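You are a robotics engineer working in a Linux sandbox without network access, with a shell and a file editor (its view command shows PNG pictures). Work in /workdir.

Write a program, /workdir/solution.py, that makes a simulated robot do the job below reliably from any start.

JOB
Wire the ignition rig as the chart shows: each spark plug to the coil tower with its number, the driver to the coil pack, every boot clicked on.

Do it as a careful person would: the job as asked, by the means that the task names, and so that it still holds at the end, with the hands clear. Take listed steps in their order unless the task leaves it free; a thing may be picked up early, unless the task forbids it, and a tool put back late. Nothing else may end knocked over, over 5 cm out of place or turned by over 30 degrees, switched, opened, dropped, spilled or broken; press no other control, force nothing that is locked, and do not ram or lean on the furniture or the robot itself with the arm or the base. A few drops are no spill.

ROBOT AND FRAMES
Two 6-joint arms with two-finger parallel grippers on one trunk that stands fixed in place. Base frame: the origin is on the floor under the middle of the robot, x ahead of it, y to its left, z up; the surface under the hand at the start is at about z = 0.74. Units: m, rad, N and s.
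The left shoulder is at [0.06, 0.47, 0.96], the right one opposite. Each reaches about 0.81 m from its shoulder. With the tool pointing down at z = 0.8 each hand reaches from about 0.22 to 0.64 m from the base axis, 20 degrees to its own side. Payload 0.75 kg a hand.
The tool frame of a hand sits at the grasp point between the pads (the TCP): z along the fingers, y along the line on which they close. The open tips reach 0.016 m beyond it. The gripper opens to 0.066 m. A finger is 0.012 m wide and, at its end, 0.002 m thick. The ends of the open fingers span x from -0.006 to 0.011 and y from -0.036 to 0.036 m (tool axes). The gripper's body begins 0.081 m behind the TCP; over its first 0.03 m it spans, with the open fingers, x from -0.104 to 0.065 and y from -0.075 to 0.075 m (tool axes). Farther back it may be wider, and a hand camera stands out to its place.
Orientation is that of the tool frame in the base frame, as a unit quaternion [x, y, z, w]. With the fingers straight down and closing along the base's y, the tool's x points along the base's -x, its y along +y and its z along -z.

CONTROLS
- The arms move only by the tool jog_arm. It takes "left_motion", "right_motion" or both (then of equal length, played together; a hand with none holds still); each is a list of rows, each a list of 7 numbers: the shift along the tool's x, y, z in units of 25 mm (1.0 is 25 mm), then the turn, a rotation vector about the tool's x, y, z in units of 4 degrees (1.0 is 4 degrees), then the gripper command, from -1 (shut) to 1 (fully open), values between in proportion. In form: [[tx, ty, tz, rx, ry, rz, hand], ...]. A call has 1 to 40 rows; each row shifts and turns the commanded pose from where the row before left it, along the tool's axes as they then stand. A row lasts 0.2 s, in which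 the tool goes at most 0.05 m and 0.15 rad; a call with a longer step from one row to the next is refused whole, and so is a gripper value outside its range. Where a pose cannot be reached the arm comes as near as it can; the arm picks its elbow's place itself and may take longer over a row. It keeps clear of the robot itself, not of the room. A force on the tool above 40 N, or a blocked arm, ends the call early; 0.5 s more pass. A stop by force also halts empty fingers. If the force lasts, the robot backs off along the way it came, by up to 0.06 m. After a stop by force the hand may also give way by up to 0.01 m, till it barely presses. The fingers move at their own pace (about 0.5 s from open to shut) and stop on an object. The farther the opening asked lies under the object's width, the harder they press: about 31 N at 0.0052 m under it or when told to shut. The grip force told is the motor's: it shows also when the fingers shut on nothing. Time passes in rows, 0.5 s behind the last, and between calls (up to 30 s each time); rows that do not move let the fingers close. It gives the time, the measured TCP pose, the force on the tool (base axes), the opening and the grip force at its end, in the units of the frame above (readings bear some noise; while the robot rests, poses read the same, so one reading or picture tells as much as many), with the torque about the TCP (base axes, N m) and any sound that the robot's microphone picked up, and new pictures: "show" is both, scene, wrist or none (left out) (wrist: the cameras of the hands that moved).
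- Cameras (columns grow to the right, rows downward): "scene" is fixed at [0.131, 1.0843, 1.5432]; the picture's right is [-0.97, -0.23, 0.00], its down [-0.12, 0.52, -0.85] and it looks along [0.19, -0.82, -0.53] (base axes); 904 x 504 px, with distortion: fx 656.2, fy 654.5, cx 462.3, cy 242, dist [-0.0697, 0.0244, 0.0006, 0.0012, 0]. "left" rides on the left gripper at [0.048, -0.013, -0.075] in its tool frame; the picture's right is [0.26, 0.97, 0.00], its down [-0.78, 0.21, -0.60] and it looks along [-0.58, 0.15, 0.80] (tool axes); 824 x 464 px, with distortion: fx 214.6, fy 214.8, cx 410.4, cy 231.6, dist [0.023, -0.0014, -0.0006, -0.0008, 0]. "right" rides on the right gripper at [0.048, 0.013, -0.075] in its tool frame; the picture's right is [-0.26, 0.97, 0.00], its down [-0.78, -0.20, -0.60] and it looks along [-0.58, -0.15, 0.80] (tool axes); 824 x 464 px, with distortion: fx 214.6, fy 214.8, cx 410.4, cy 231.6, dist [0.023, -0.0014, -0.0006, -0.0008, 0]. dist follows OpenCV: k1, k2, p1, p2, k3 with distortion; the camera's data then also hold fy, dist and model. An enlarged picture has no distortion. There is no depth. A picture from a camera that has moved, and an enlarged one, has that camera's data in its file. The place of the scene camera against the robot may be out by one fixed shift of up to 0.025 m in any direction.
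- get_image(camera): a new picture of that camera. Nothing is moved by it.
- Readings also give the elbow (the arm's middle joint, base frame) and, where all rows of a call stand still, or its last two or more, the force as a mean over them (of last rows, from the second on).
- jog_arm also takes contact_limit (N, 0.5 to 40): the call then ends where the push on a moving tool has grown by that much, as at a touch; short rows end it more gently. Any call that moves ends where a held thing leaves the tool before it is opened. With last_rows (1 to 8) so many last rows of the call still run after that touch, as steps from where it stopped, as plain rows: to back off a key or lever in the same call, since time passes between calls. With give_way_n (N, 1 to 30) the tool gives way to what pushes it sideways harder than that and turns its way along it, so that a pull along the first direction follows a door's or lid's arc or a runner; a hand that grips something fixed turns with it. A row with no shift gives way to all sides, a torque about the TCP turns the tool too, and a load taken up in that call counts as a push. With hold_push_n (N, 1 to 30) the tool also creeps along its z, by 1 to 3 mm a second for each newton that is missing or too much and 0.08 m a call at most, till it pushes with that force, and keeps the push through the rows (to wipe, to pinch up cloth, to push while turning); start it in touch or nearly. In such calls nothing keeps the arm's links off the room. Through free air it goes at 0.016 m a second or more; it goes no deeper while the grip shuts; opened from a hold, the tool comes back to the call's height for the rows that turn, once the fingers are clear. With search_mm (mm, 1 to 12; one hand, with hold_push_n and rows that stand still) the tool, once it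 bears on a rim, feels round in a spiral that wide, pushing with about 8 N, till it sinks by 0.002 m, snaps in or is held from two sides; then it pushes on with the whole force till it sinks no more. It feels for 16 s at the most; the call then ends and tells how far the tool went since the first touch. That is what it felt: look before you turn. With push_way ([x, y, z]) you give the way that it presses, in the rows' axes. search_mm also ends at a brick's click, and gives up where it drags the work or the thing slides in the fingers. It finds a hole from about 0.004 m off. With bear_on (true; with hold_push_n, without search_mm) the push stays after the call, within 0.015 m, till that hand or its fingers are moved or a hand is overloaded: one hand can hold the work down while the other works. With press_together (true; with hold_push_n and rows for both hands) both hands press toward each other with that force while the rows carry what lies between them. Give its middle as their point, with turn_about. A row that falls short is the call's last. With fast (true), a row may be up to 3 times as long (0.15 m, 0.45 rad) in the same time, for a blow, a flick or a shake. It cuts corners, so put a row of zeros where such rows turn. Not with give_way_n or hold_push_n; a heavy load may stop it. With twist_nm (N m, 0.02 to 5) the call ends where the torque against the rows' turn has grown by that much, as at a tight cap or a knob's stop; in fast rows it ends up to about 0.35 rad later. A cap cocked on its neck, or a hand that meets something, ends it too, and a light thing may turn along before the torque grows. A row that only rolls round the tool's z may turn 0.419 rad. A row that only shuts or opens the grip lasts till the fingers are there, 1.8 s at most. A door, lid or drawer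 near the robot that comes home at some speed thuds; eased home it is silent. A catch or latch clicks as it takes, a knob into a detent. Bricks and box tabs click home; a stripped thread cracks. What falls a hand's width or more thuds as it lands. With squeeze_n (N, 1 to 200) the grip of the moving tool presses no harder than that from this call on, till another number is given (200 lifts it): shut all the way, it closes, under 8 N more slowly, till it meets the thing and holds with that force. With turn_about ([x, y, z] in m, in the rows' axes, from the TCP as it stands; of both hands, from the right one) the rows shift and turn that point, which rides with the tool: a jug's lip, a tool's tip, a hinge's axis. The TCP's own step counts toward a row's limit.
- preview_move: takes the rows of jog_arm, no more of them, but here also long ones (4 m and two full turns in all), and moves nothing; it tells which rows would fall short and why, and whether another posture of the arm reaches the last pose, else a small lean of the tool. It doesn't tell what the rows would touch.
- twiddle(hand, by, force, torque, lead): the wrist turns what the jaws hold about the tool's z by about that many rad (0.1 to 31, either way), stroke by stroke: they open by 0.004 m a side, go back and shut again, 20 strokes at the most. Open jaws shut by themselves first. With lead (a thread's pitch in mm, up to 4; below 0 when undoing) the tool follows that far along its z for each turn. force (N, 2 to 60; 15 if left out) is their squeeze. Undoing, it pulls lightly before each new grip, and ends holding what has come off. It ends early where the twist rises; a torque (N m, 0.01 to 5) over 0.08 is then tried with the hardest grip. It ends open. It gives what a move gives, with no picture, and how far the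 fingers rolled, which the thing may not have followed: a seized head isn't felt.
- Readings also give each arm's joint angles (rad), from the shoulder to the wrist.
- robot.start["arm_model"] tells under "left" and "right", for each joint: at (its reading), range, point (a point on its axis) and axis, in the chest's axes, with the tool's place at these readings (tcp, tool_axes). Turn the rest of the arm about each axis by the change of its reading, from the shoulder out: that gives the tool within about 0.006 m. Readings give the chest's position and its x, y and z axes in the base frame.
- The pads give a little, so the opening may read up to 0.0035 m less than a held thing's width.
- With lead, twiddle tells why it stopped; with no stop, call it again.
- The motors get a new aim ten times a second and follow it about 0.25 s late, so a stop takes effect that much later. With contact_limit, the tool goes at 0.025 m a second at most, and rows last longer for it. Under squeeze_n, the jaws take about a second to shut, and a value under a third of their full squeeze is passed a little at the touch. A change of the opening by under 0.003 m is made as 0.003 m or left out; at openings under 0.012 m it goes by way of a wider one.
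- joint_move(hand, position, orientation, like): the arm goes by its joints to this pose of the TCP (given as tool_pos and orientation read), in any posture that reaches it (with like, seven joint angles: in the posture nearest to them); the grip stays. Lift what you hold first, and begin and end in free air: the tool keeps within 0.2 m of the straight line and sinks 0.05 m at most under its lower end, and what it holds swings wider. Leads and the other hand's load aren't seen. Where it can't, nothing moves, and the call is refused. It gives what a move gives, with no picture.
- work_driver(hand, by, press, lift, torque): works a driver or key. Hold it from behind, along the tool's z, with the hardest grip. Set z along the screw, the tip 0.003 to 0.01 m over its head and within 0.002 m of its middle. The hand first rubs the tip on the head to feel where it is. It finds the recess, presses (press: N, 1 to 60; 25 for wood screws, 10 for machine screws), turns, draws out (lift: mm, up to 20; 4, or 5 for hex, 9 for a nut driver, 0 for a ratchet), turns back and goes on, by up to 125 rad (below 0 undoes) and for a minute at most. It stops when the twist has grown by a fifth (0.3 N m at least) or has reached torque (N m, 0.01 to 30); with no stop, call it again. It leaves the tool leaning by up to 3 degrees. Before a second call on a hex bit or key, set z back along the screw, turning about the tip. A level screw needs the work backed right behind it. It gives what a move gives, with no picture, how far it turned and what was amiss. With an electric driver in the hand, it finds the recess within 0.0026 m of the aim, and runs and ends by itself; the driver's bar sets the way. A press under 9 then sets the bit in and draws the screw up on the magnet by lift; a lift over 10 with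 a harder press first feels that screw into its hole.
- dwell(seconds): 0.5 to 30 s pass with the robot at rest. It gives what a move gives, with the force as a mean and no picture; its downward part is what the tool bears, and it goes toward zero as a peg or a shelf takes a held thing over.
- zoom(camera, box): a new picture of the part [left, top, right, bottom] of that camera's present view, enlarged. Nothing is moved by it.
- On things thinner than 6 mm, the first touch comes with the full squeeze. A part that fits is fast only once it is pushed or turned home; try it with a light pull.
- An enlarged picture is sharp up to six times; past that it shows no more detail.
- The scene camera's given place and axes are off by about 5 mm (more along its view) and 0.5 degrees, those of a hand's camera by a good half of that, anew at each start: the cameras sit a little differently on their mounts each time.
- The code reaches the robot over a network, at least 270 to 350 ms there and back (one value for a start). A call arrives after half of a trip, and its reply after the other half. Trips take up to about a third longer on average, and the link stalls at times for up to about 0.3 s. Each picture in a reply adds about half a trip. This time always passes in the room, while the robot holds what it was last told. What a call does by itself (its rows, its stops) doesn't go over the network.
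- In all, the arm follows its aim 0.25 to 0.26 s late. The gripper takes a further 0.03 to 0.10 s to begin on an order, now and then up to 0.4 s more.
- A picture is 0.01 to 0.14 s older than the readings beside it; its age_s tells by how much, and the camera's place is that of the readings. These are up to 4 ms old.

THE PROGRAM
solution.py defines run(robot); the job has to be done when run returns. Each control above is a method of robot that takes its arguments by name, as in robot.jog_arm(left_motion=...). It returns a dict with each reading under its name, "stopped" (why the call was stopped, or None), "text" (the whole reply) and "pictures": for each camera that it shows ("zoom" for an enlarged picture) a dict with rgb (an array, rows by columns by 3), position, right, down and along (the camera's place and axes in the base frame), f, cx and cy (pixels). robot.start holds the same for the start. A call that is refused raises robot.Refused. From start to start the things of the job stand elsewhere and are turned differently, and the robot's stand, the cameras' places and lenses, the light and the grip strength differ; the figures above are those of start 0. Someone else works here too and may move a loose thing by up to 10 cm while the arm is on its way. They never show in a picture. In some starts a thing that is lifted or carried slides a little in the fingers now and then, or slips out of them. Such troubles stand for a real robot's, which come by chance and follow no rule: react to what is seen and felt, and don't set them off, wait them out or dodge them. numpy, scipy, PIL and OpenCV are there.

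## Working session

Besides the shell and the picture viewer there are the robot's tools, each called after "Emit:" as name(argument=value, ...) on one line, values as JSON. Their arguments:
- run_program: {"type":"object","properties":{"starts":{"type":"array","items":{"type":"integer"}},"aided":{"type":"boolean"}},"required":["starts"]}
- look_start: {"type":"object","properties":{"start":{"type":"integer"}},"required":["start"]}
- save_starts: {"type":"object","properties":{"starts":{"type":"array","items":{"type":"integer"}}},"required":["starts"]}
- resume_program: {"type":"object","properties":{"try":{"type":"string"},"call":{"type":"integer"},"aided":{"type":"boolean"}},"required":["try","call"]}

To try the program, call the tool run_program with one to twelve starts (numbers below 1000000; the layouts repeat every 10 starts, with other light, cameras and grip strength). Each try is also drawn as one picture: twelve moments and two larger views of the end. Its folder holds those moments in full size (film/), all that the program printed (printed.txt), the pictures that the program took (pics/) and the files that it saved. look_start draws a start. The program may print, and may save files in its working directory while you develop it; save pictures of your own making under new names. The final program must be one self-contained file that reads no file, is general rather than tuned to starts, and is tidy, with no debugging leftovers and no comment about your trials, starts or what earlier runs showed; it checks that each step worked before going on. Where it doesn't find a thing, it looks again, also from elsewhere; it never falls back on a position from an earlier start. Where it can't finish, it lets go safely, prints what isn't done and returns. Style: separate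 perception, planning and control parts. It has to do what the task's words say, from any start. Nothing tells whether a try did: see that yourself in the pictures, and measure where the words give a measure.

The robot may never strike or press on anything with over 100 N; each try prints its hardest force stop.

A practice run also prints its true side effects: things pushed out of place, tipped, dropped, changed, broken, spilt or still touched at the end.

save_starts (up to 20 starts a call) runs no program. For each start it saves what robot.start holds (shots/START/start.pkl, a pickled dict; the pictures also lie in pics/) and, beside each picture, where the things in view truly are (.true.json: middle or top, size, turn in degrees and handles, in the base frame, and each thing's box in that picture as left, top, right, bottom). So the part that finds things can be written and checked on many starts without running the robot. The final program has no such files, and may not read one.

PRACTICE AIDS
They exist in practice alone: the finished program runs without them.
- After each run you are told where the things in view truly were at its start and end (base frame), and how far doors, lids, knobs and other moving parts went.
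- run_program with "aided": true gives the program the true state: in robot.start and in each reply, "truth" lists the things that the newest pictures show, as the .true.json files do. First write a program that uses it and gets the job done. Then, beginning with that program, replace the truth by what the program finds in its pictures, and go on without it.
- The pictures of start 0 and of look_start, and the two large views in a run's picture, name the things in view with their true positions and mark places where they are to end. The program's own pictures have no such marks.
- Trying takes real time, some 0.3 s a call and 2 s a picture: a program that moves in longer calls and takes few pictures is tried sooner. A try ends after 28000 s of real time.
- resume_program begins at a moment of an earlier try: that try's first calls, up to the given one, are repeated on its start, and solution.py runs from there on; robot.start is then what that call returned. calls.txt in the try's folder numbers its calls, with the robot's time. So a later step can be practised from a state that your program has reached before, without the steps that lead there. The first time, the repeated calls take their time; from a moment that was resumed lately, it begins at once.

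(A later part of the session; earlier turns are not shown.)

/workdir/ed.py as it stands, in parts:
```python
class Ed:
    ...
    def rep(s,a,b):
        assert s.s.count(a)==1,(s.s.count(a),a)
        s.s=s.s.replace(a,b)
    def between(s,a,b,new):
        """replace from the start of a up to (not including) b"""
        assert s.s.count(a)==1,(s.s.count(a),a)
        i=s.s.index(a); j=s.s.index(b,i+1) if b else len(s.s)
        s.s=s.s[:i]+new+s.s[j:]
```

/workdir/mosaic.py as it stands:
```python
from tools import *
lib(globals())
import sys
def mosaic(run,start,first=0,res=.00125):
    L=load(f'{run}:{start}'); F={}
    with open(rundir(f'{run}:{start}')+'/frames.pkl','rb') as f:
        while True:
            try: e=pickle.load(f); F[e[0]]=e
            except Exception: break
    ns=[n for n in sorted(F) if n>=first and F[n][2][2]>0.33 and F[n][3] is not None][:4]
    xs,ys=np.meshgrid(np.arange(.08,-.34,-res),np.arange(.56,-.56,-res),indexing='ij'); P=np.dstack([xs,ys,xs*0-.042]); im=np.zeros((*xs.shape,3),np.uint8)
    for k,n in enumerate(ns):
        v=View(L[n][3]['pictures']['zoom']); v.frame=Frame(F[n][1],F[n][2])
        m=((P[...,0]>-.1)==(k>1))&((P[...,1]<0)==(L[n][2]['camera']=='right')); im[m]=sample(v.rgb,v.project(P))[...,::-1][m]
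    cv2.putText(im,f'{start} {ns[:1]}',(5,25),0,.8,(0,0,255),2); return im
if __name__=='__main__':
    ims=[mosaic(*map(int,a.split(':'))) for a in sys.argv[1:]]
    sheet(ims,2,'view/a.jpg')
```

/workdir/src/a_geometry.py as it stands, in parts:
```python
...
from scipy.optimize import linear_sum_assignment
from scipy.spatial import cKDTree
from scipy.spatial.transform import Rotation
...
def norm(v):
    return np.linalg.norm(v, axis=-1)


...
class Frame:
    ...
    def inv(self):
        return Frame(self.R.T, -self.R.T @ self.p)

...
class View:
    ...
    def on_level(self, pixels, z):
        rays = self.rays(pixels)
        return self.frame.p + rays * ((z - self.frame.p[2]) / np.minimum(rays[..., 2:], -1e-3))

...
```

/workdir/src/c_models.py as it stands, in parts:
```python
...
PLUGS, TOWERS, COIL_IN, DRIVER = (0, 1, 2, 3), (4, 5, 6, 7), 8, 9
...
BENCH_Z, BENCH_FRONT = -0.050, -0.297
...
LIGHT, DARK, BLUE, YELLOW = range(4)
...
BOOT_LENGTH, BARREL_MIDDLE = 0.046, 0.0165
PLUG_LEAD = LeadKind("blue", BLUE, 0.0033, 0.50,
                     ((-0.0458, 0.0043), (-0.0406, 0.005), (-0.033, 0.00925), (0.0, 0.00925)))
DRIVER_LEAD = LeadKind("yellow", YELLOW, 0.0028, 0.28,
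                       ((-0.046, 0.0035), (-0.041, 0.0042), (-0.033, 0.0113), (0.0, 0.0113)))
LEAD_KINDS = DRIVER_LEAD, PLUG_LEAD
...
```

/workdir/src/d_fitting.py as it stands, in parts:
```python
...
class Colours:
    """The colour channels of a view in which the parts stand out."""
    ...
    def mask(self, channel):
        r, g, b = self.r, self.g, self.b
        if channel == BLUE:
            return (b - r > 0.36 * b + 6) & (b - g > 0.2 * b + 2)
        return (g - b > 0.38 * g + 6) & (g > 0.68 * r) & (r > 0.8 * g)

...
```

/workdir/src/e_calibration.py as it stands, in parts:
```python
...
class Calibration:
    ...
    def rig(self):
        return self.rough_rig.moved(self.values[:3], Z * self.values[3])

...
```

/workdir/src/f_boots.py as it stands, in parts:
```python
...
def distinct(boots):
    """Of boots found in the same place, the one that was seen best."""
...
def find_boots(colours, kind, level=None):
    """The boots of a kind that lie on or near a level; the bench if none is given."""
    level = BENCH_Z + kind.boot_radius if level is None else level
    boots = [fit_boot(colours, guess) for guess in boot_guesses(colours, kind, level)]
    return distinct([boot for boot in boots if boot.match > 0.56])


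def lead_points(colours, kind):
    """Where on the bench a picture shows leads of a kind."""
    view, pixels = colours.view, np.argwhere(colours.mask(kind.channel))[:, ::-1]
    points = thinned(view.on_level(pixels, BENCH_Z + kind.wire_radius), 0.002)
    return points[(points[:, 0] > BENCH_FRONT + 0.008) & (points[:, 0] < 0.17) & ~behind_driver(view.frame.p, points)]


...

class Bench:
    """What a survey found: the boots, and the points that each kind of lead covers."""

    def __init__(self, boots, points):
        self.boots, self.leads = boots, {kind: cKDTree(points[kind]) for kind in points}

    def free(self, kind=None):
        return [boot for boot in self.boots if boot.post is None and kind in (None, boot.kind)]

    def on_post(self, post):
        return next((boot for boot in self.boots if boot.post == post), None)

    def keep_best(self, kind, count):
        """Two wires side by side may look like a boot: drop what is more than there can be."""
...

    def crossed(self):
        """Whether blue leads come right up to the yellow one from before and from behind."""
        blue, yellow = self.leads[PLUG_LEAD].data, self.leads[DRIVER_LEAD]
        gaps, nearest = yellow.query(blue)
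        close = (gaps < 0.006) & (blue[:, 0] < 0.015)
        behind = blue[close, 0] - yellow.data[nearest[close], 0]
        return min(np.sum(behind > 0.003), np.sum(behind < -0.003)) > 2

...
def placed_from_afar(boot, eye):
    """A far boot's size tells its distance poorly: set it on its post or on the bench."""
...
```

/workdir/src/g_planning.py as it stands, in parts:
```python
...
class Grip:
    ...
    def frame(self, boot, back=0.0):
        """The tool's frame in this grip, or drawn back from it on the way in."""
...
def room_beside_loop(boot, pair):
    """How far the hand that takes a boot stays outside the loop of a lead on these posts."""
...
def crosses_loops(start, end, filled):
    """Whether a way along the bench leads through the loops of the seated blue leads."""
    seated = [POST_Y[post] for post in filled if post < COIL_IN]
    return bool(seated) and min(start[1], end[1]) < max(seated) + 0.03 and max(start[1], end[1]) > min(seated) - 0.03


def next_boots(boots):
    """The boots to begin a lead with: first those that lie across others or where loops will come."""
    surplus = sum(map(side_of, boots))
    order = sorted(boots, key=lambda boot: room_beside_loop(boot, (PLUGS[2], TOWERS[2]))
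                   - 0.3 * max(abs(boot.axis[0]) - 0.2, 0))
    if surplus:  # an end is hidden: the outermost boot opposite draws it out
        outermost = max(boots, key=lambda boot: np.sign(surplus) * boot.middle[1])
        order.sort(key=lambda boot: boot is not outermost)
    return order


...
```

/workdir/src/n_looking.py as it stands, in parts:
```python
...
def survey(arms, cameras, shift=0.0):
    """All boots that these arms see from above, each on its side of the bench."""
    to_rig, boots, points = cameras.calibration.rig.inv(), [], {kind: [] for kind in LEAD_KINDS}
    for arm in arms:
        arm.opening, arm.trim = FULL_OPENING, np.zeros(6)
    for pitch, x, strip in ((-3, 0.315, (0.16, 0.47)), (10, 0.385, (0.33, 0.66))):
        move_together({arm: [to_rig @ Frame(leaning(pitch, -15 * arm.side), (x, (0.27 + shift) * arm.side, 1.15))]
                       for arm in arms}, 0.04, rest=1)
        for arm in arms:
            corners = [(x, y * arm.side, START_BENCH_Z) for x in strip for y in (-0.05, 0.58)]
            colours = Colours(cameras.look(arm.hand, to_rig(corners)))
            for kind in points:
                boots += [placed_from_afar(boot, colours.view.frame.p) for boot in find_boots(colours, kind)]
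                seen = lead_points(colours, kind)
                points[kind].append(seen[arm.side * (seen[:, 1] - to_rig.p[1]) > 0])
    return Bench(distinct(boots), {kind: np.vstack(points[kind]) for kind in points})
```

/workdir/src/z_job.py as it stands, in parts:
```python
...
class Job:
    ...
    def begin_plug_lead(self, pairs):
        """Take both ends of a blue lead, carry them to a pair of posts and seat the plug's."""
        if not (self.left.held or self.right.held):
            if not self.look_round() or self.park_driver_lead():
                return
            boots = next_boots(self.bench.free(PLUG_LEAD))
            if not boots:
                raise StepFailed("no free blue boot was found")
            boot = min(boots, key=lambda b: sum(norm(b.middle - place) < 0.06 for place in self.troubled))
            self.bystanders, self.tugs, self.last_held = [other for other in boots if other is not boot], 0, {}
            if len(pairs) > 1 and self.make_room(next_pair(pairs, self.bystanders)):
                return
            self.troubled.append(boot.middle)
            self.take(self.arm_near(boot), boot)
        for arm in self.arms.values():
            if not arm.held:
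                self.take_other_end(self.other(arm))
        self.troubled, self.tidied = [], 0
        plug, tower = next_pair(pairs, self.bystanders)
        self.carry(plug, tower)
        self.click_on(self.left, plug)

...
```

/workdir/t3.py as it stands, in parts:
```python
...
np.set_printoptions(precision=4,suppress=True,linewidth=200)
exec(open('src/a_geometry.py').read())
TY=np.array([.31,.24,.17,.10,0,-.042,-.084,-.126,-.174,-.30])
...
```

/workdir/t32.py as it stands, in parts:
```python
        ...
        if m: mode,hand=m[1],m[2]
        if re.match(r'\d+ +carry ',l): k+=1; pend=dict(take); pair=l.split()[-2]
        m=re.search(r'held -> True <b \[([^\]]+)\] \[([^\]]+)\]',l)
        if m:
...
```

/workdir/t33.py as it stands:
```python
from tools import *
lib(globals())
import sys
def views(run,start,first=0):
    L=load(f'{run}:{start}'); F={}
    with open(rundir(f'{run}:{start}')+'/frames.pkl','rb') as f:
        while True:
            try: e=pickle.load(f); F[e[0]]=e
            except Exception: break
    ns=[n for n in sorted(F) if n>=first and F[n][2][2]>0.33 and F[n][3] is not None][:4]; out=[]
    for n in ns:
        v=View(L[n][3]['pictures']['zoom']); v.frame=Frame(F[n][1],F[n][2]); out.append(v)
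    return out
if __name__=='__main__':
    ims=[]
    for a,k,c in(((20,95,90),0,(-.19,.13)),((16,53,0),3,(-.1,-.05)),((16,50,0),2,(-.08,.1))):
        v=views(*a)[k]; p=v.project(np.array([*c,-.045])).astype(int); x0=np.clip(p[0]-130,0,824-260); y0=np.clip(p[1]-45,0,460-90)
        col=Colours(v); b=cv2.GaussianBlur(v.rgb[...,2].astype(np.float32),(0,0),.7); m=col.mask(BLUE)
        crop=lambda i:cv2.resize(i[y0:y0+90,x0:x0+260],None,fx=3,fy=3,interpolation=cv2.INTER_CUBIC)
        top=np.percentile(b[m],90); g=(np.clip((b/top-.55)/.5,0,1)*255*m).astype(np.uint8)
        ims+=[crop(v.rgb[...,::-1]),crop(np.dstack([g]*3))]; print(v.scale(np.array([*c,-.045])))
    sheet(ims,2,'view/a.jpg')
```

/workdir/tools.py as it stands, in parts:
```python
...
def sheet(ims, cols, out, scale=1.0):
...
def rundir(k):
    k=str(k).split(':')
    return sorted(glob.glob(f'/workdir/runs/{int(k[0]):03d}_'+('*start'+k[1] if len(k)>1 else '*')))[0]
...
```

```bash
cd /workdir; cat > t35.py <<'E'
import glob,re,sys,numpy as np
for r in sys.argv[1:]:
  out=[]
  for f in sorted(glob.glob(f'/workdir/runs/{int(r):03d}*/trace.txt')):
    t=open(f,errors='ignore').read(); m=re.findall(r'see_post -> <. \[([^\]]+)\] \[([^\]]+)\]',t)[-10:]
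    d=np.array([float(a.split()[0]) for a,b in m]); ti=np.array([np.hypot(*map(float,b.split()[1:])) for a,b in m])
    out.append(f"{f.split('start')[1].split('/')[0]}:{d.min():.1f}/{ti.mean():.1f}/{ti.max():.0f}/{t.count('NOCLICK')}")
  print(r,*out)
E
python t35.py 16 19 20 21; python - <<'E'
import sys; sys.argv=['x']
from mosaic import *
import re
ims=[]
for r,s in ((19,80),(19,82),(21,100),(21,102),(21,103),(21,108)):
    t=open(rundir(f'{r}:{s}')+'/trace.txt',errors='ignore').read(); n=int(re.findall(r'(\d+) +survey',t)[-1])
    ims.append(mosaic(r,s,n-6)[:,130:760])
sheet(ims,3,'view/a.jpg')
E
```

```text
16 50:14.7/1.3/4/0 51:14.0/0.7/2/0 52:14.2/1.5/4/0 53:14.4/1.2/2/0 54:14.7/1.1/3/2 55:14.0/1.5/5/0 56:14.4/1.2/3/0 57:14.3/1.0/4/0 58:14.4/1.2/2/0 59:14.7/1.6/4/0
19 80:14.6/0.9/2/0 81:14.8/0.9/2/3 82:14.4/1.0/3/0 83:14.5/1.3/3/0 84:14.1/1.3/4/0 85:14.1/1.7/3/2 86:14.6/1.1/2/2 87:14.2/1.6/5/0 88:14.8/1.1/2/2 89:14.7/1.2/2/3
20 90:14.3/1.1/2/0 91:14.1/1.9/5/0 92:14.2/0.6/2/0 93:14.2/0.7/1/1 94:14.7/1.1/3/1 95:15.3/0.0/0/0 96:14.3/1.9/5/0 97:14.2/1.1/3/0 98:14.8/0.9/2/1 99:14.2/1.1/3/0
21 100:14.2/1.9/4/0 101:14.0/1.2/3/0 102:14.3/1.2/3/0 103:14.0/2.3/5/1 105:14.8/1.2/4/0 107:13.9/2.2/5/0 108:14.4/2.3/5/0 95:13.9/2.5/7/17
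```

View /workdir/view/a.jpg

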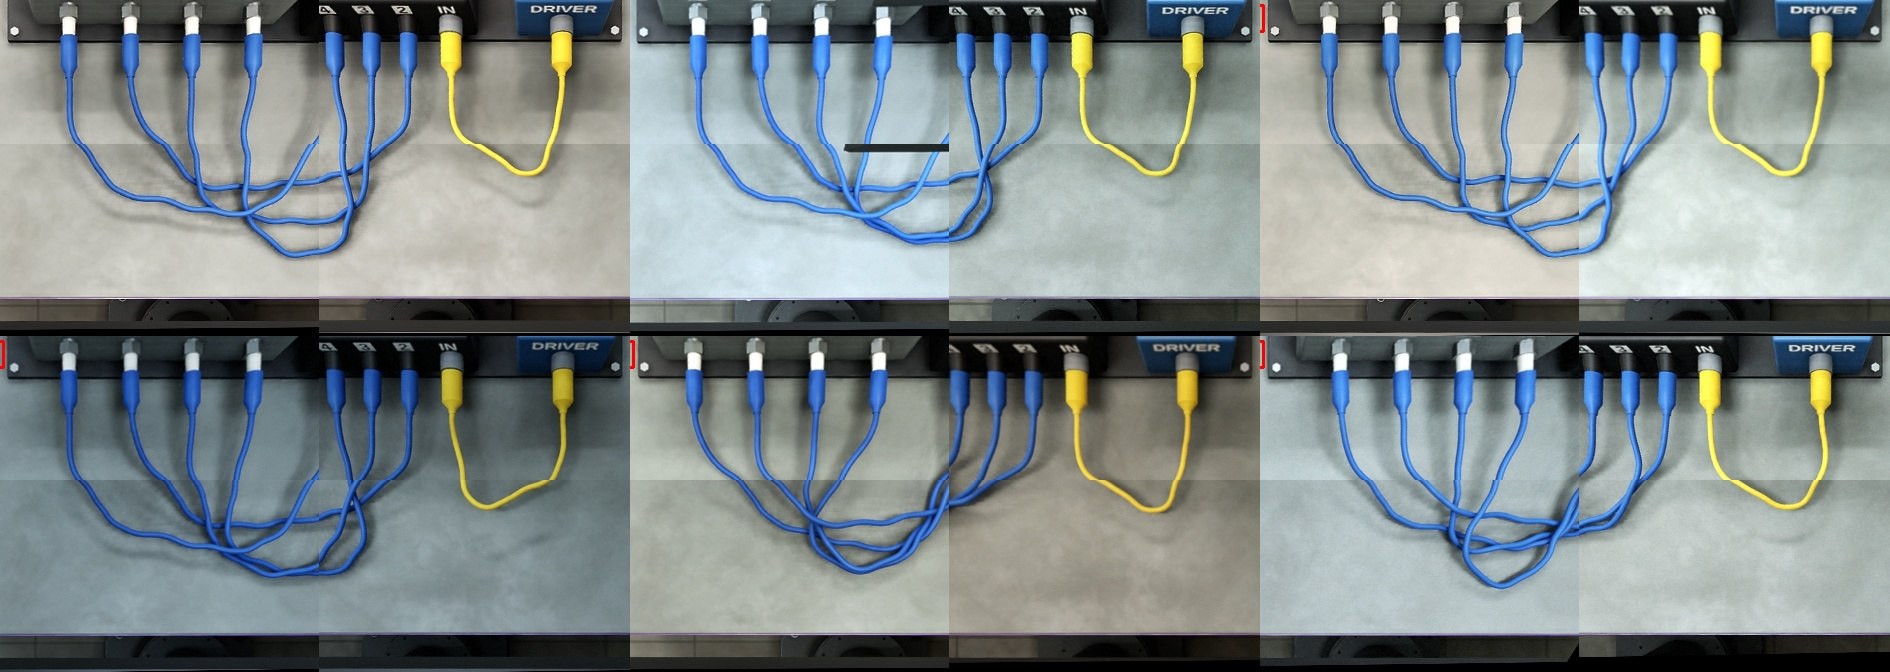

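```bash
cd /workdir && cat > t36.py <<'E'
from t33 import *
import re
from scipy.sparse.csgraph import connected_components
def crests(colours):
    view, blue = colours.view, colours.b * colours.mask(BLUE)
    inner = cv2.erode(colours.mask(BLUE).astype(np.uint8), np.ones((3,3)))>0
    blue = colours.b*inner
    crest = inner & (blue > TH * cv2.dilate(blue, cv2.getStructuringElement(cv2.MORPH_ELLIPSE,(W,W))))
    count, labels = cv2.connectedComponents(crest.astype(np.uint8))
    parts = [np.argwhere(labels == label)[:, ::-1] for label in range(1, count)]
    return [view.on_level(part, BENCH_Z + 2 * PLUG_LEAD.wire_radius) for part in parts if len(part) > 30]
def joined(parts):
    trees=[cKDTree(p) for p in parts]
    def overlap(a,t):
        near=a[t.query(a)[0]<0.002]
        return len(near)>20 and norm(np.ptp(near,axis=0))>0.025
    n,lab=connected_components([[overlap(a,t) for t in trees] for a in parts],directed=False)
    return [np.vstack([p for p,l in zip(parts,lab) if l==k]) for k in range(n)]
TH,W=float(sys.argv[1]),int(sys.argv[2])
ims=[]; cols=[(0,0,255),(0,255,0),(255,160,0),(0,255,255),(255,0,255),(255,255,255),(0,128,255),(255,255,0),(160,120,255)]
for a in sys.argv[3:]:
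    r,s=map(int,a.split(':')); t=open(rundir(a)+'/trace.txt',errors='ignore').read(); m=re.search(r'(\d+) +SCRAMBLED',t)
    V=views(r,s,int(m[1]) if m else 0); parts=sum([crests(Colours(v)) for v in V],[])
    parts=sorted(joined([p for p in parts if p[:,0].min()<0.0]),key=lambda p:-len(p))
    im=np.zeros((240,620,3),np.uint8)
    for k,p in enumerate(parts):
        q=np.c_[(.47-p[:,1])*700,(.03-p[:,0])*700].astype(int); q=q[(q>=0).all(1)&(q<(620,240)).all(1)]; im[q[:,1],q[:,0]]=cols[k%9]
    cv2.putText(im,a,(5,20),0,.6,(255,255,255),1); ims.append(im)
sheet(ims,3,'view/a.jpg')
E
python t36.py .93 9 19:80 19:81 19:83 19:85 19:87 19:88 20:95 20:96 18:77 21:103 21:108 21:107
```

```text
Traceback (most recent call last):
  File "/workdir/t36.py", line 24, in <module>
    parts=sorted(joined([p for p in parts if p[:,0].min()<0.0]),key=lambda p:-len(p))
                 ~~~~~~^^^^^^^^^^^^^^^^^^^^^^^^^^^^^^^^^^^^^^^^
  File "/workdir/t36.py", line 17, in joined
    n,lab=connected_components([[overlap(a,t) for t in trees] for a in parts],directed=False)
          ~~~~~~~~~~~~~~~~~~~~^^^^^^^^^^^^^^^^^^^^^^^^^^^^^^^^^^^^^^^^^^^^^^^^^^^^^^^^^^^^^^^
  File "scipy/sparse/csgraph/_traversal.pyx", line 101, in scipy.sparse.csgraph._traversal.connected_components
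AttributeError: 'list' object has no attribute 'dtype'
```

View /workdir/view/a.jpg

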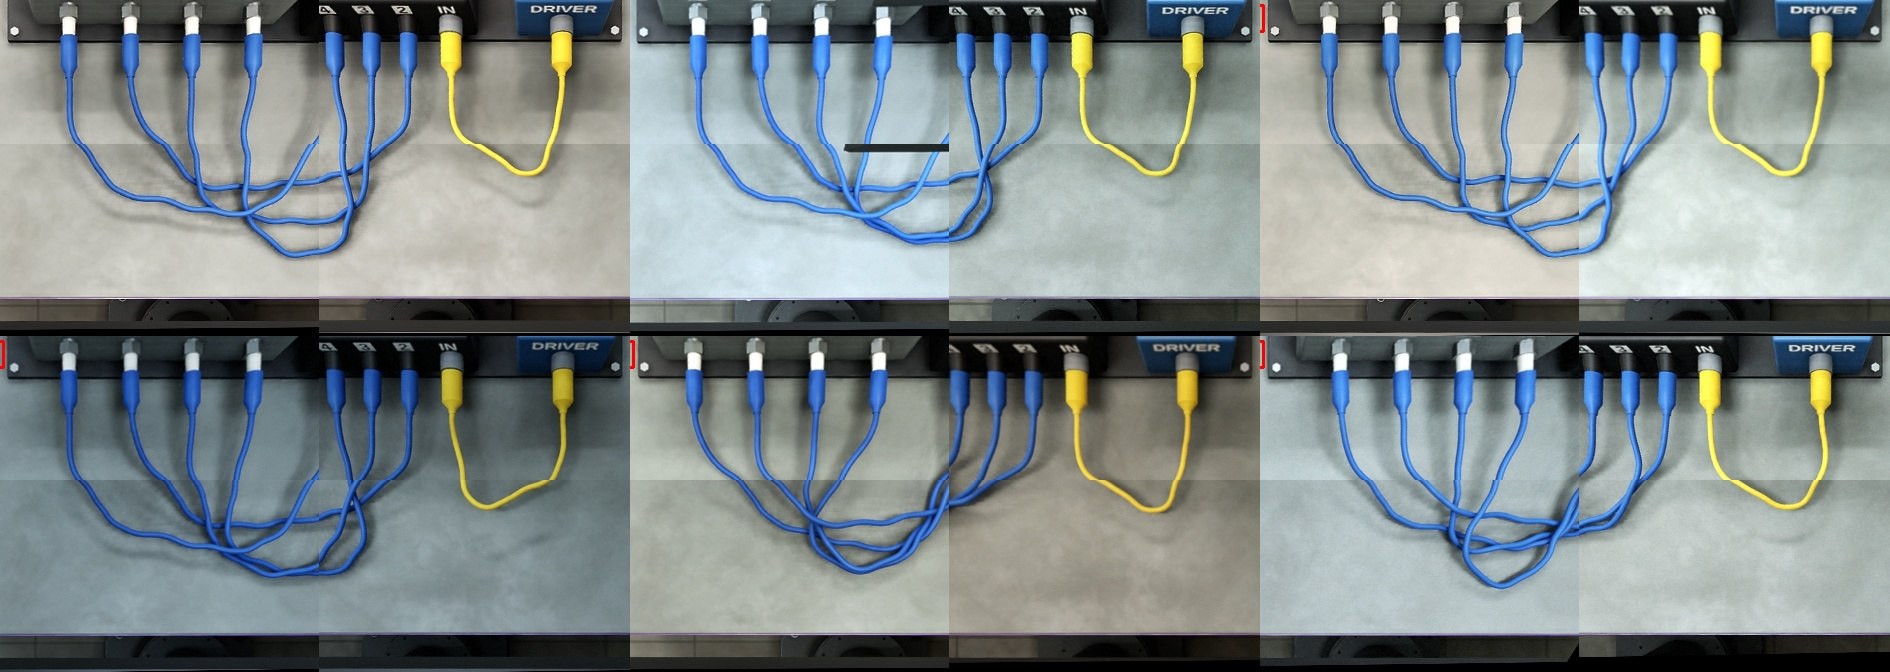

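```bash
cd /workdir; sed -i 's/connected_components(\[\[overlap(a,t) for t in trees\] for a in parts\],/connected_components(np.array([[overlap(a,t) for t in trees] for a in parts]),/' t36.py && python t36.py .93 9 19:80 19:81 19:83 19:85 19:87 19:88 20:95 20:96 18:77 21:103 21:108 21:107
```

```text
(no output)
```

View /workdir/view/a.jpg

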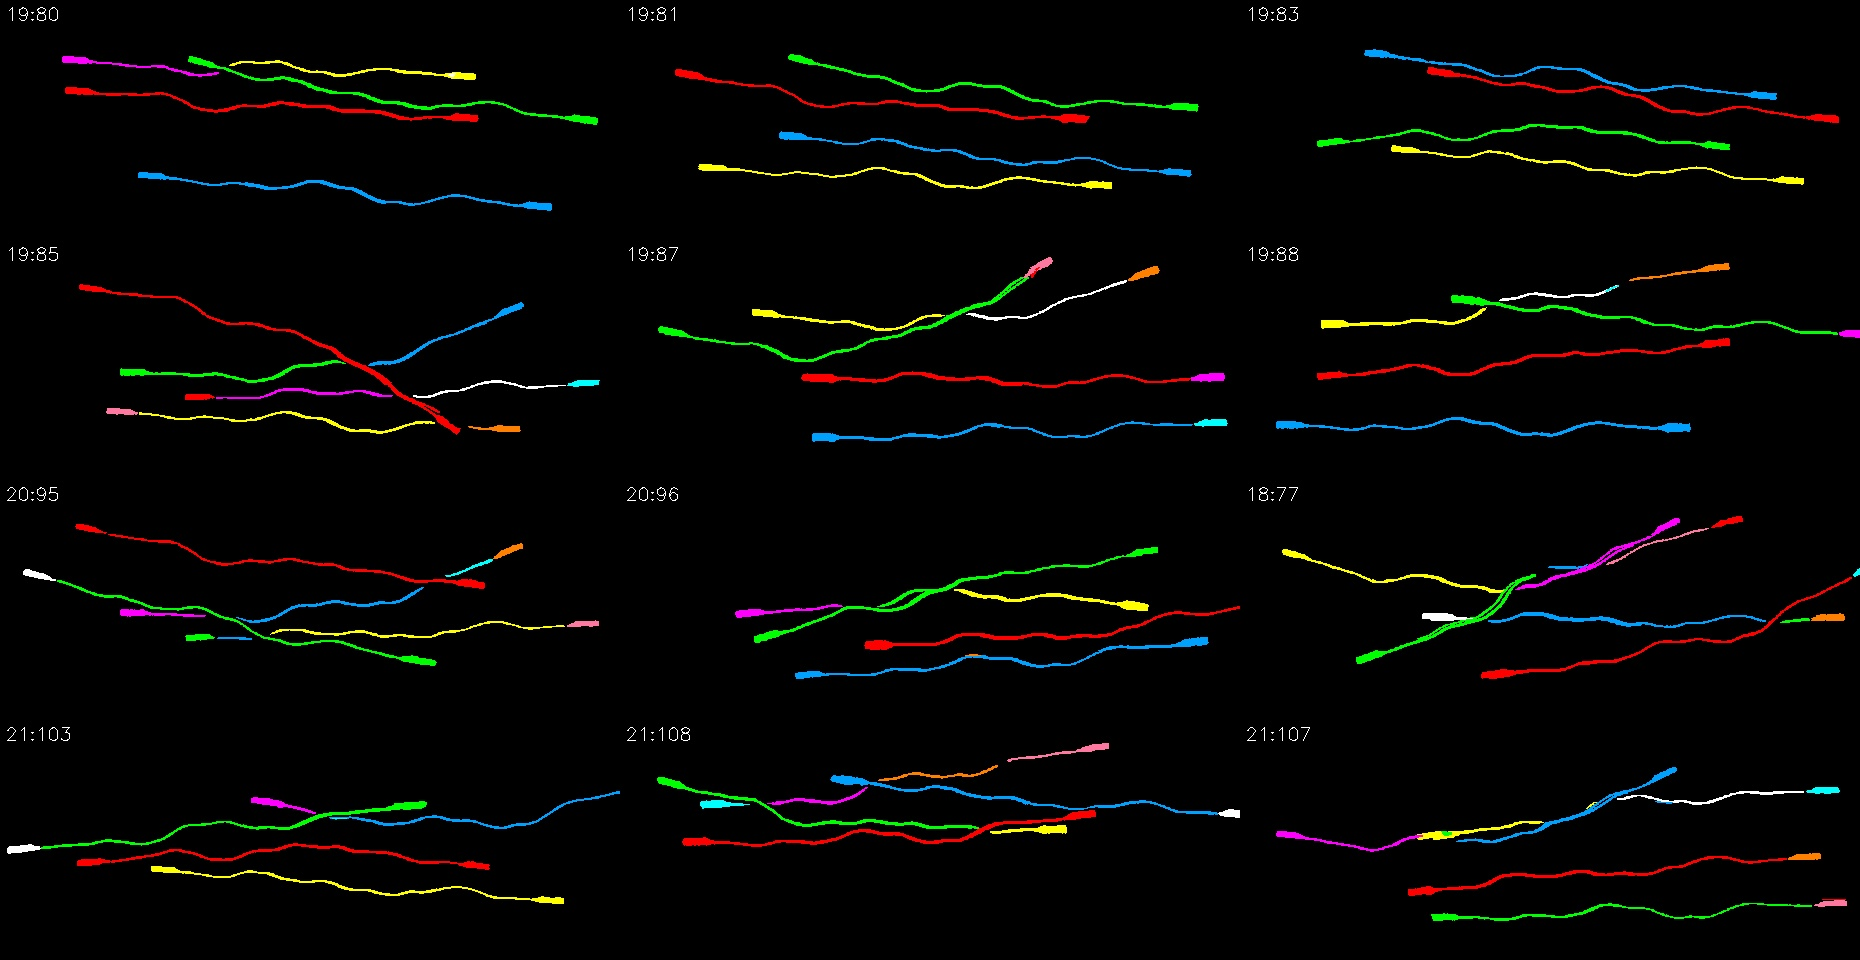

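```bash
cd /workdir && rm -rf old21 && cp -r src old21 && python - <<'E'
from ed import Ed
with Ed('src/a_geometry.py') as e:
    e.rep('from scipy.spatial import cKDTree','from scipy.sparse.csgraph import connected_components\nfrom scipy.spatial import cKDTree')
with Ed('src/f_boots.py') as e:
    e.rep('''class Bench:
    """What a survey found: the boots, and the points that each kind of lead covers."""

    def __init__(self, boots, points):
        self.boots, self.leads = boots, {kind: cKDTree(points[kind]) for kind in points}
''','''def wire_crests(colours):
    """The bright crests of the blue wires as sets of points. A crest breaks where it runs under another."""
    blue = colours.b * cv2.erode(colours.mask(BLUE).astype(np.uint8), np.ones((3, 3)))
    bright = blue > 0.93 * cv2.dilate(blue, cv2.getStructuringElement(cv2.MORPH_ELLIPSE, (9, 9)))
    labels = cv2.connectedComponents(bright.astype(np.uint8))[1]
    crests = [colours.view.on_level(np.argwhere(labels == label)[:, ::-1], BENCH_Z + 2 * PLUG_LEAD.wire_radius)
              for label in np.flatnonzero(np.bincount(labels.ravel()) > 30)[1:]]
    return [crest for crest in crests if crest[:, 0].min() < 0.02]


def joined(crests):
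    """These crests, with those that run along the same wire in different pictures made one."""
    trees, shared = [cKDTree(crest) for crest in crests], np.zeros((len(crests), len(crests)))
    for first, second in itertools.combinations(range(len(crests)), 2):
        near = crests[first][np.isfinite(trees[second].query(crests[first], distance_upper_bound=0.002)[0])]
        shared[first, second] = len(near) > 20 and norm(np.ptp(near, axis=0)) > 0.025
    count, labels = connected_components(shared, directed=False)
    return [np.vstack(list(itertools.compress(crests, labels == label))) for label in range(count)]


class Bench:
    """What a survey found: the boots, the points that each kind of lead covers, and the wires' crests."""

    def __init__(self, boots, points, crests=()):
        self.boots, self.leads, self.crests = boots, {kind: cKDTree(points[kind]) for kind in points}, crests
''')
    e.rep('''    def crossed(self):''','''    def bare_wires(self):
        """For each free blue boot the points of its wire, as far as nothing lies across it."""
        crests, wires = joined(self.crests), {}
        for boot in self.free(PLUG_LEAD):
            tail = boot.mouth - (BOOT_LENGTH + 0.012) * boot.axis
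            miss = lambda crest: norm((crest - tail)[:, :2]).min()
            own = [crest for crest in crests if miss(crest) < 0.007 and np.max((crest - boot.mouth) @ boot.axis) < 0.02]
            wires[boot] = min(own, key=miss, default=tail[None])
        return wires

    def crossed(self):''')
with Ed('src/n_looking.py') as e:
    e.rep('''    to_rig, boots, points = cameras.calibration.rig.inv(), [], {kind: [] for kind in LEAD_KINDS}
''','''    to_rig, boots, crests, points = cameras.calibration.rig.inv(), [], [], {kind: [] for kind in LEAD_KINDS}
''')
    e.rep('''            for kind in points:
                boots +=''','''            crests += wire_crests(colours)
            for kind in points:
                boots +=''')
    e.rep('for kind in points})','for kind in points}, crests)')
with Ed('src/g_planning.py') as e:
    e.between('def next_boots(boots):','    if surplus:','''def layers(wires, filled):
    """For each boot: -1 if its wire runs under a loose lead, else 1 if it lies on one, else 0."""
    ends = {boot: wire[norm(wire - boot.mouth).argmax()] for boot, wire in wires.items()}
    breaks = {boot: end for boot, end in ends.items()
              if norm(end - boot.mouth) < PLUG_LEAD.wire_length and not crosses_loops(end, end, filled)}
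    return {boot: -1 if boot in breaks else int(any(norm(wire - end).min() < 0.015 for end in breaks.values()))
            for boot, wire in wires.items()}


def next_boots(bench, filled):
    """The boots to begin a lead with: first those on top, then those that lie askew or where loops will come."""
    boots, layer = bench.free(PLUG_LEAD), layers(bench.bare_wires(), filled)
    surplus = sum(map(side_of, boots))
    order = sorted(boots, key=lambda boot: room_beside_loop(boot, (PLUGS[2], TOWERS[2]))
                   - 0.3 * max(abs(boot.axis[0]) - 0.2, 0) - 0.3 * layer[boot])
''')
with Ed('src/z_job.py') as e:
    e.rep('next_boots(self.bench.free(PLUG_LEAD))','next_boots(self.bench, self.clicked)')
E
cat > t37.py <<'E'
from t33 import *
import re,time
print(joined([]))
ims=[]
for a in sys.argv[1:]:
    r,s,k=map(int,a.split(':')); t=open(rundir(f'{r}:{s}')+'/trace.txt',errors='ignore').read()
    cs=[m.start() for m in re.finditer(r'\n\d+ +carry ',t)]; m=list(re.finditer(r'(\d+) +begin_plug_lead (.*)',t[:cs[k]]))[-1]
    filled=set(range(8))-set(map(int,re.findall(r'\d',m[2])))
    took=np.array(re.search(r'take (?:left|right) <b \[([^\]]+)',t[m.start():])[1].split(),float)/1e3
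    boots=[];cr=[];P={k:[] for k in LEAD_KINDS}
    for v in views(r,s,int(m[1])):
        c=Colours(v); cr+=wire_crests(c); boots+=[placed_from_afar(b,v.frame.p) for b in find_boots(c,PLUG_LEAD)]
        for kk in P: P[kk].append(lead_points(c,kk))
    B=Bench(distinct(boots),{k:np.vstack(P[k]) for k in P},cr); t0=time.time(); la=layers(B.bare_wires(),filled); first=next_boots(B,filled)[0]
    im=np.zeros((200,470,3),np.uint8); px=lambda p:np.c_[(.47-p[...,1])*500,(.04-p[...,0])*500].astype(int)
    for p,col in [(B.leads[DRIVER_LEAD].data,(0,140,140))]+[(p,(200,200,200)) for p in cr]:
        q=px(p); q=q[(q>=0).all(1)&(q<(470,200)).all(1)]; im[q[:,1],q[:,0]]=col
    for b in la: cv2.circle(im,px(b.middle)[0].tolist(),5,[(255,160,0),(0,255,0),(0,0,255)][la[b]],-1)
    cv2.circle(im,px(first.middle)[0].tolist(),12,(0,255,255),1); cv2.drawMarker(im,px(took)[0].tolist(),(255,0,255),1,12,2)
    cv2.putText(im,a,(5,195),0,.5,(255,255,255),1); ims.append(im)
print(time.time()-t0); sheet(ims,4,'view/a.jpg')
E
python t37.py 19:80:0 19:84:0 19:85:0 19:87:0 19:88:0 19:85:1 19:83:1 19:81:2 20:95:0 20:96:0 18:77:0 21:103:0 21:108:0 21:107:0 21:108:1 21:105:0
```

```text
[]
0.1346447467803955
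```

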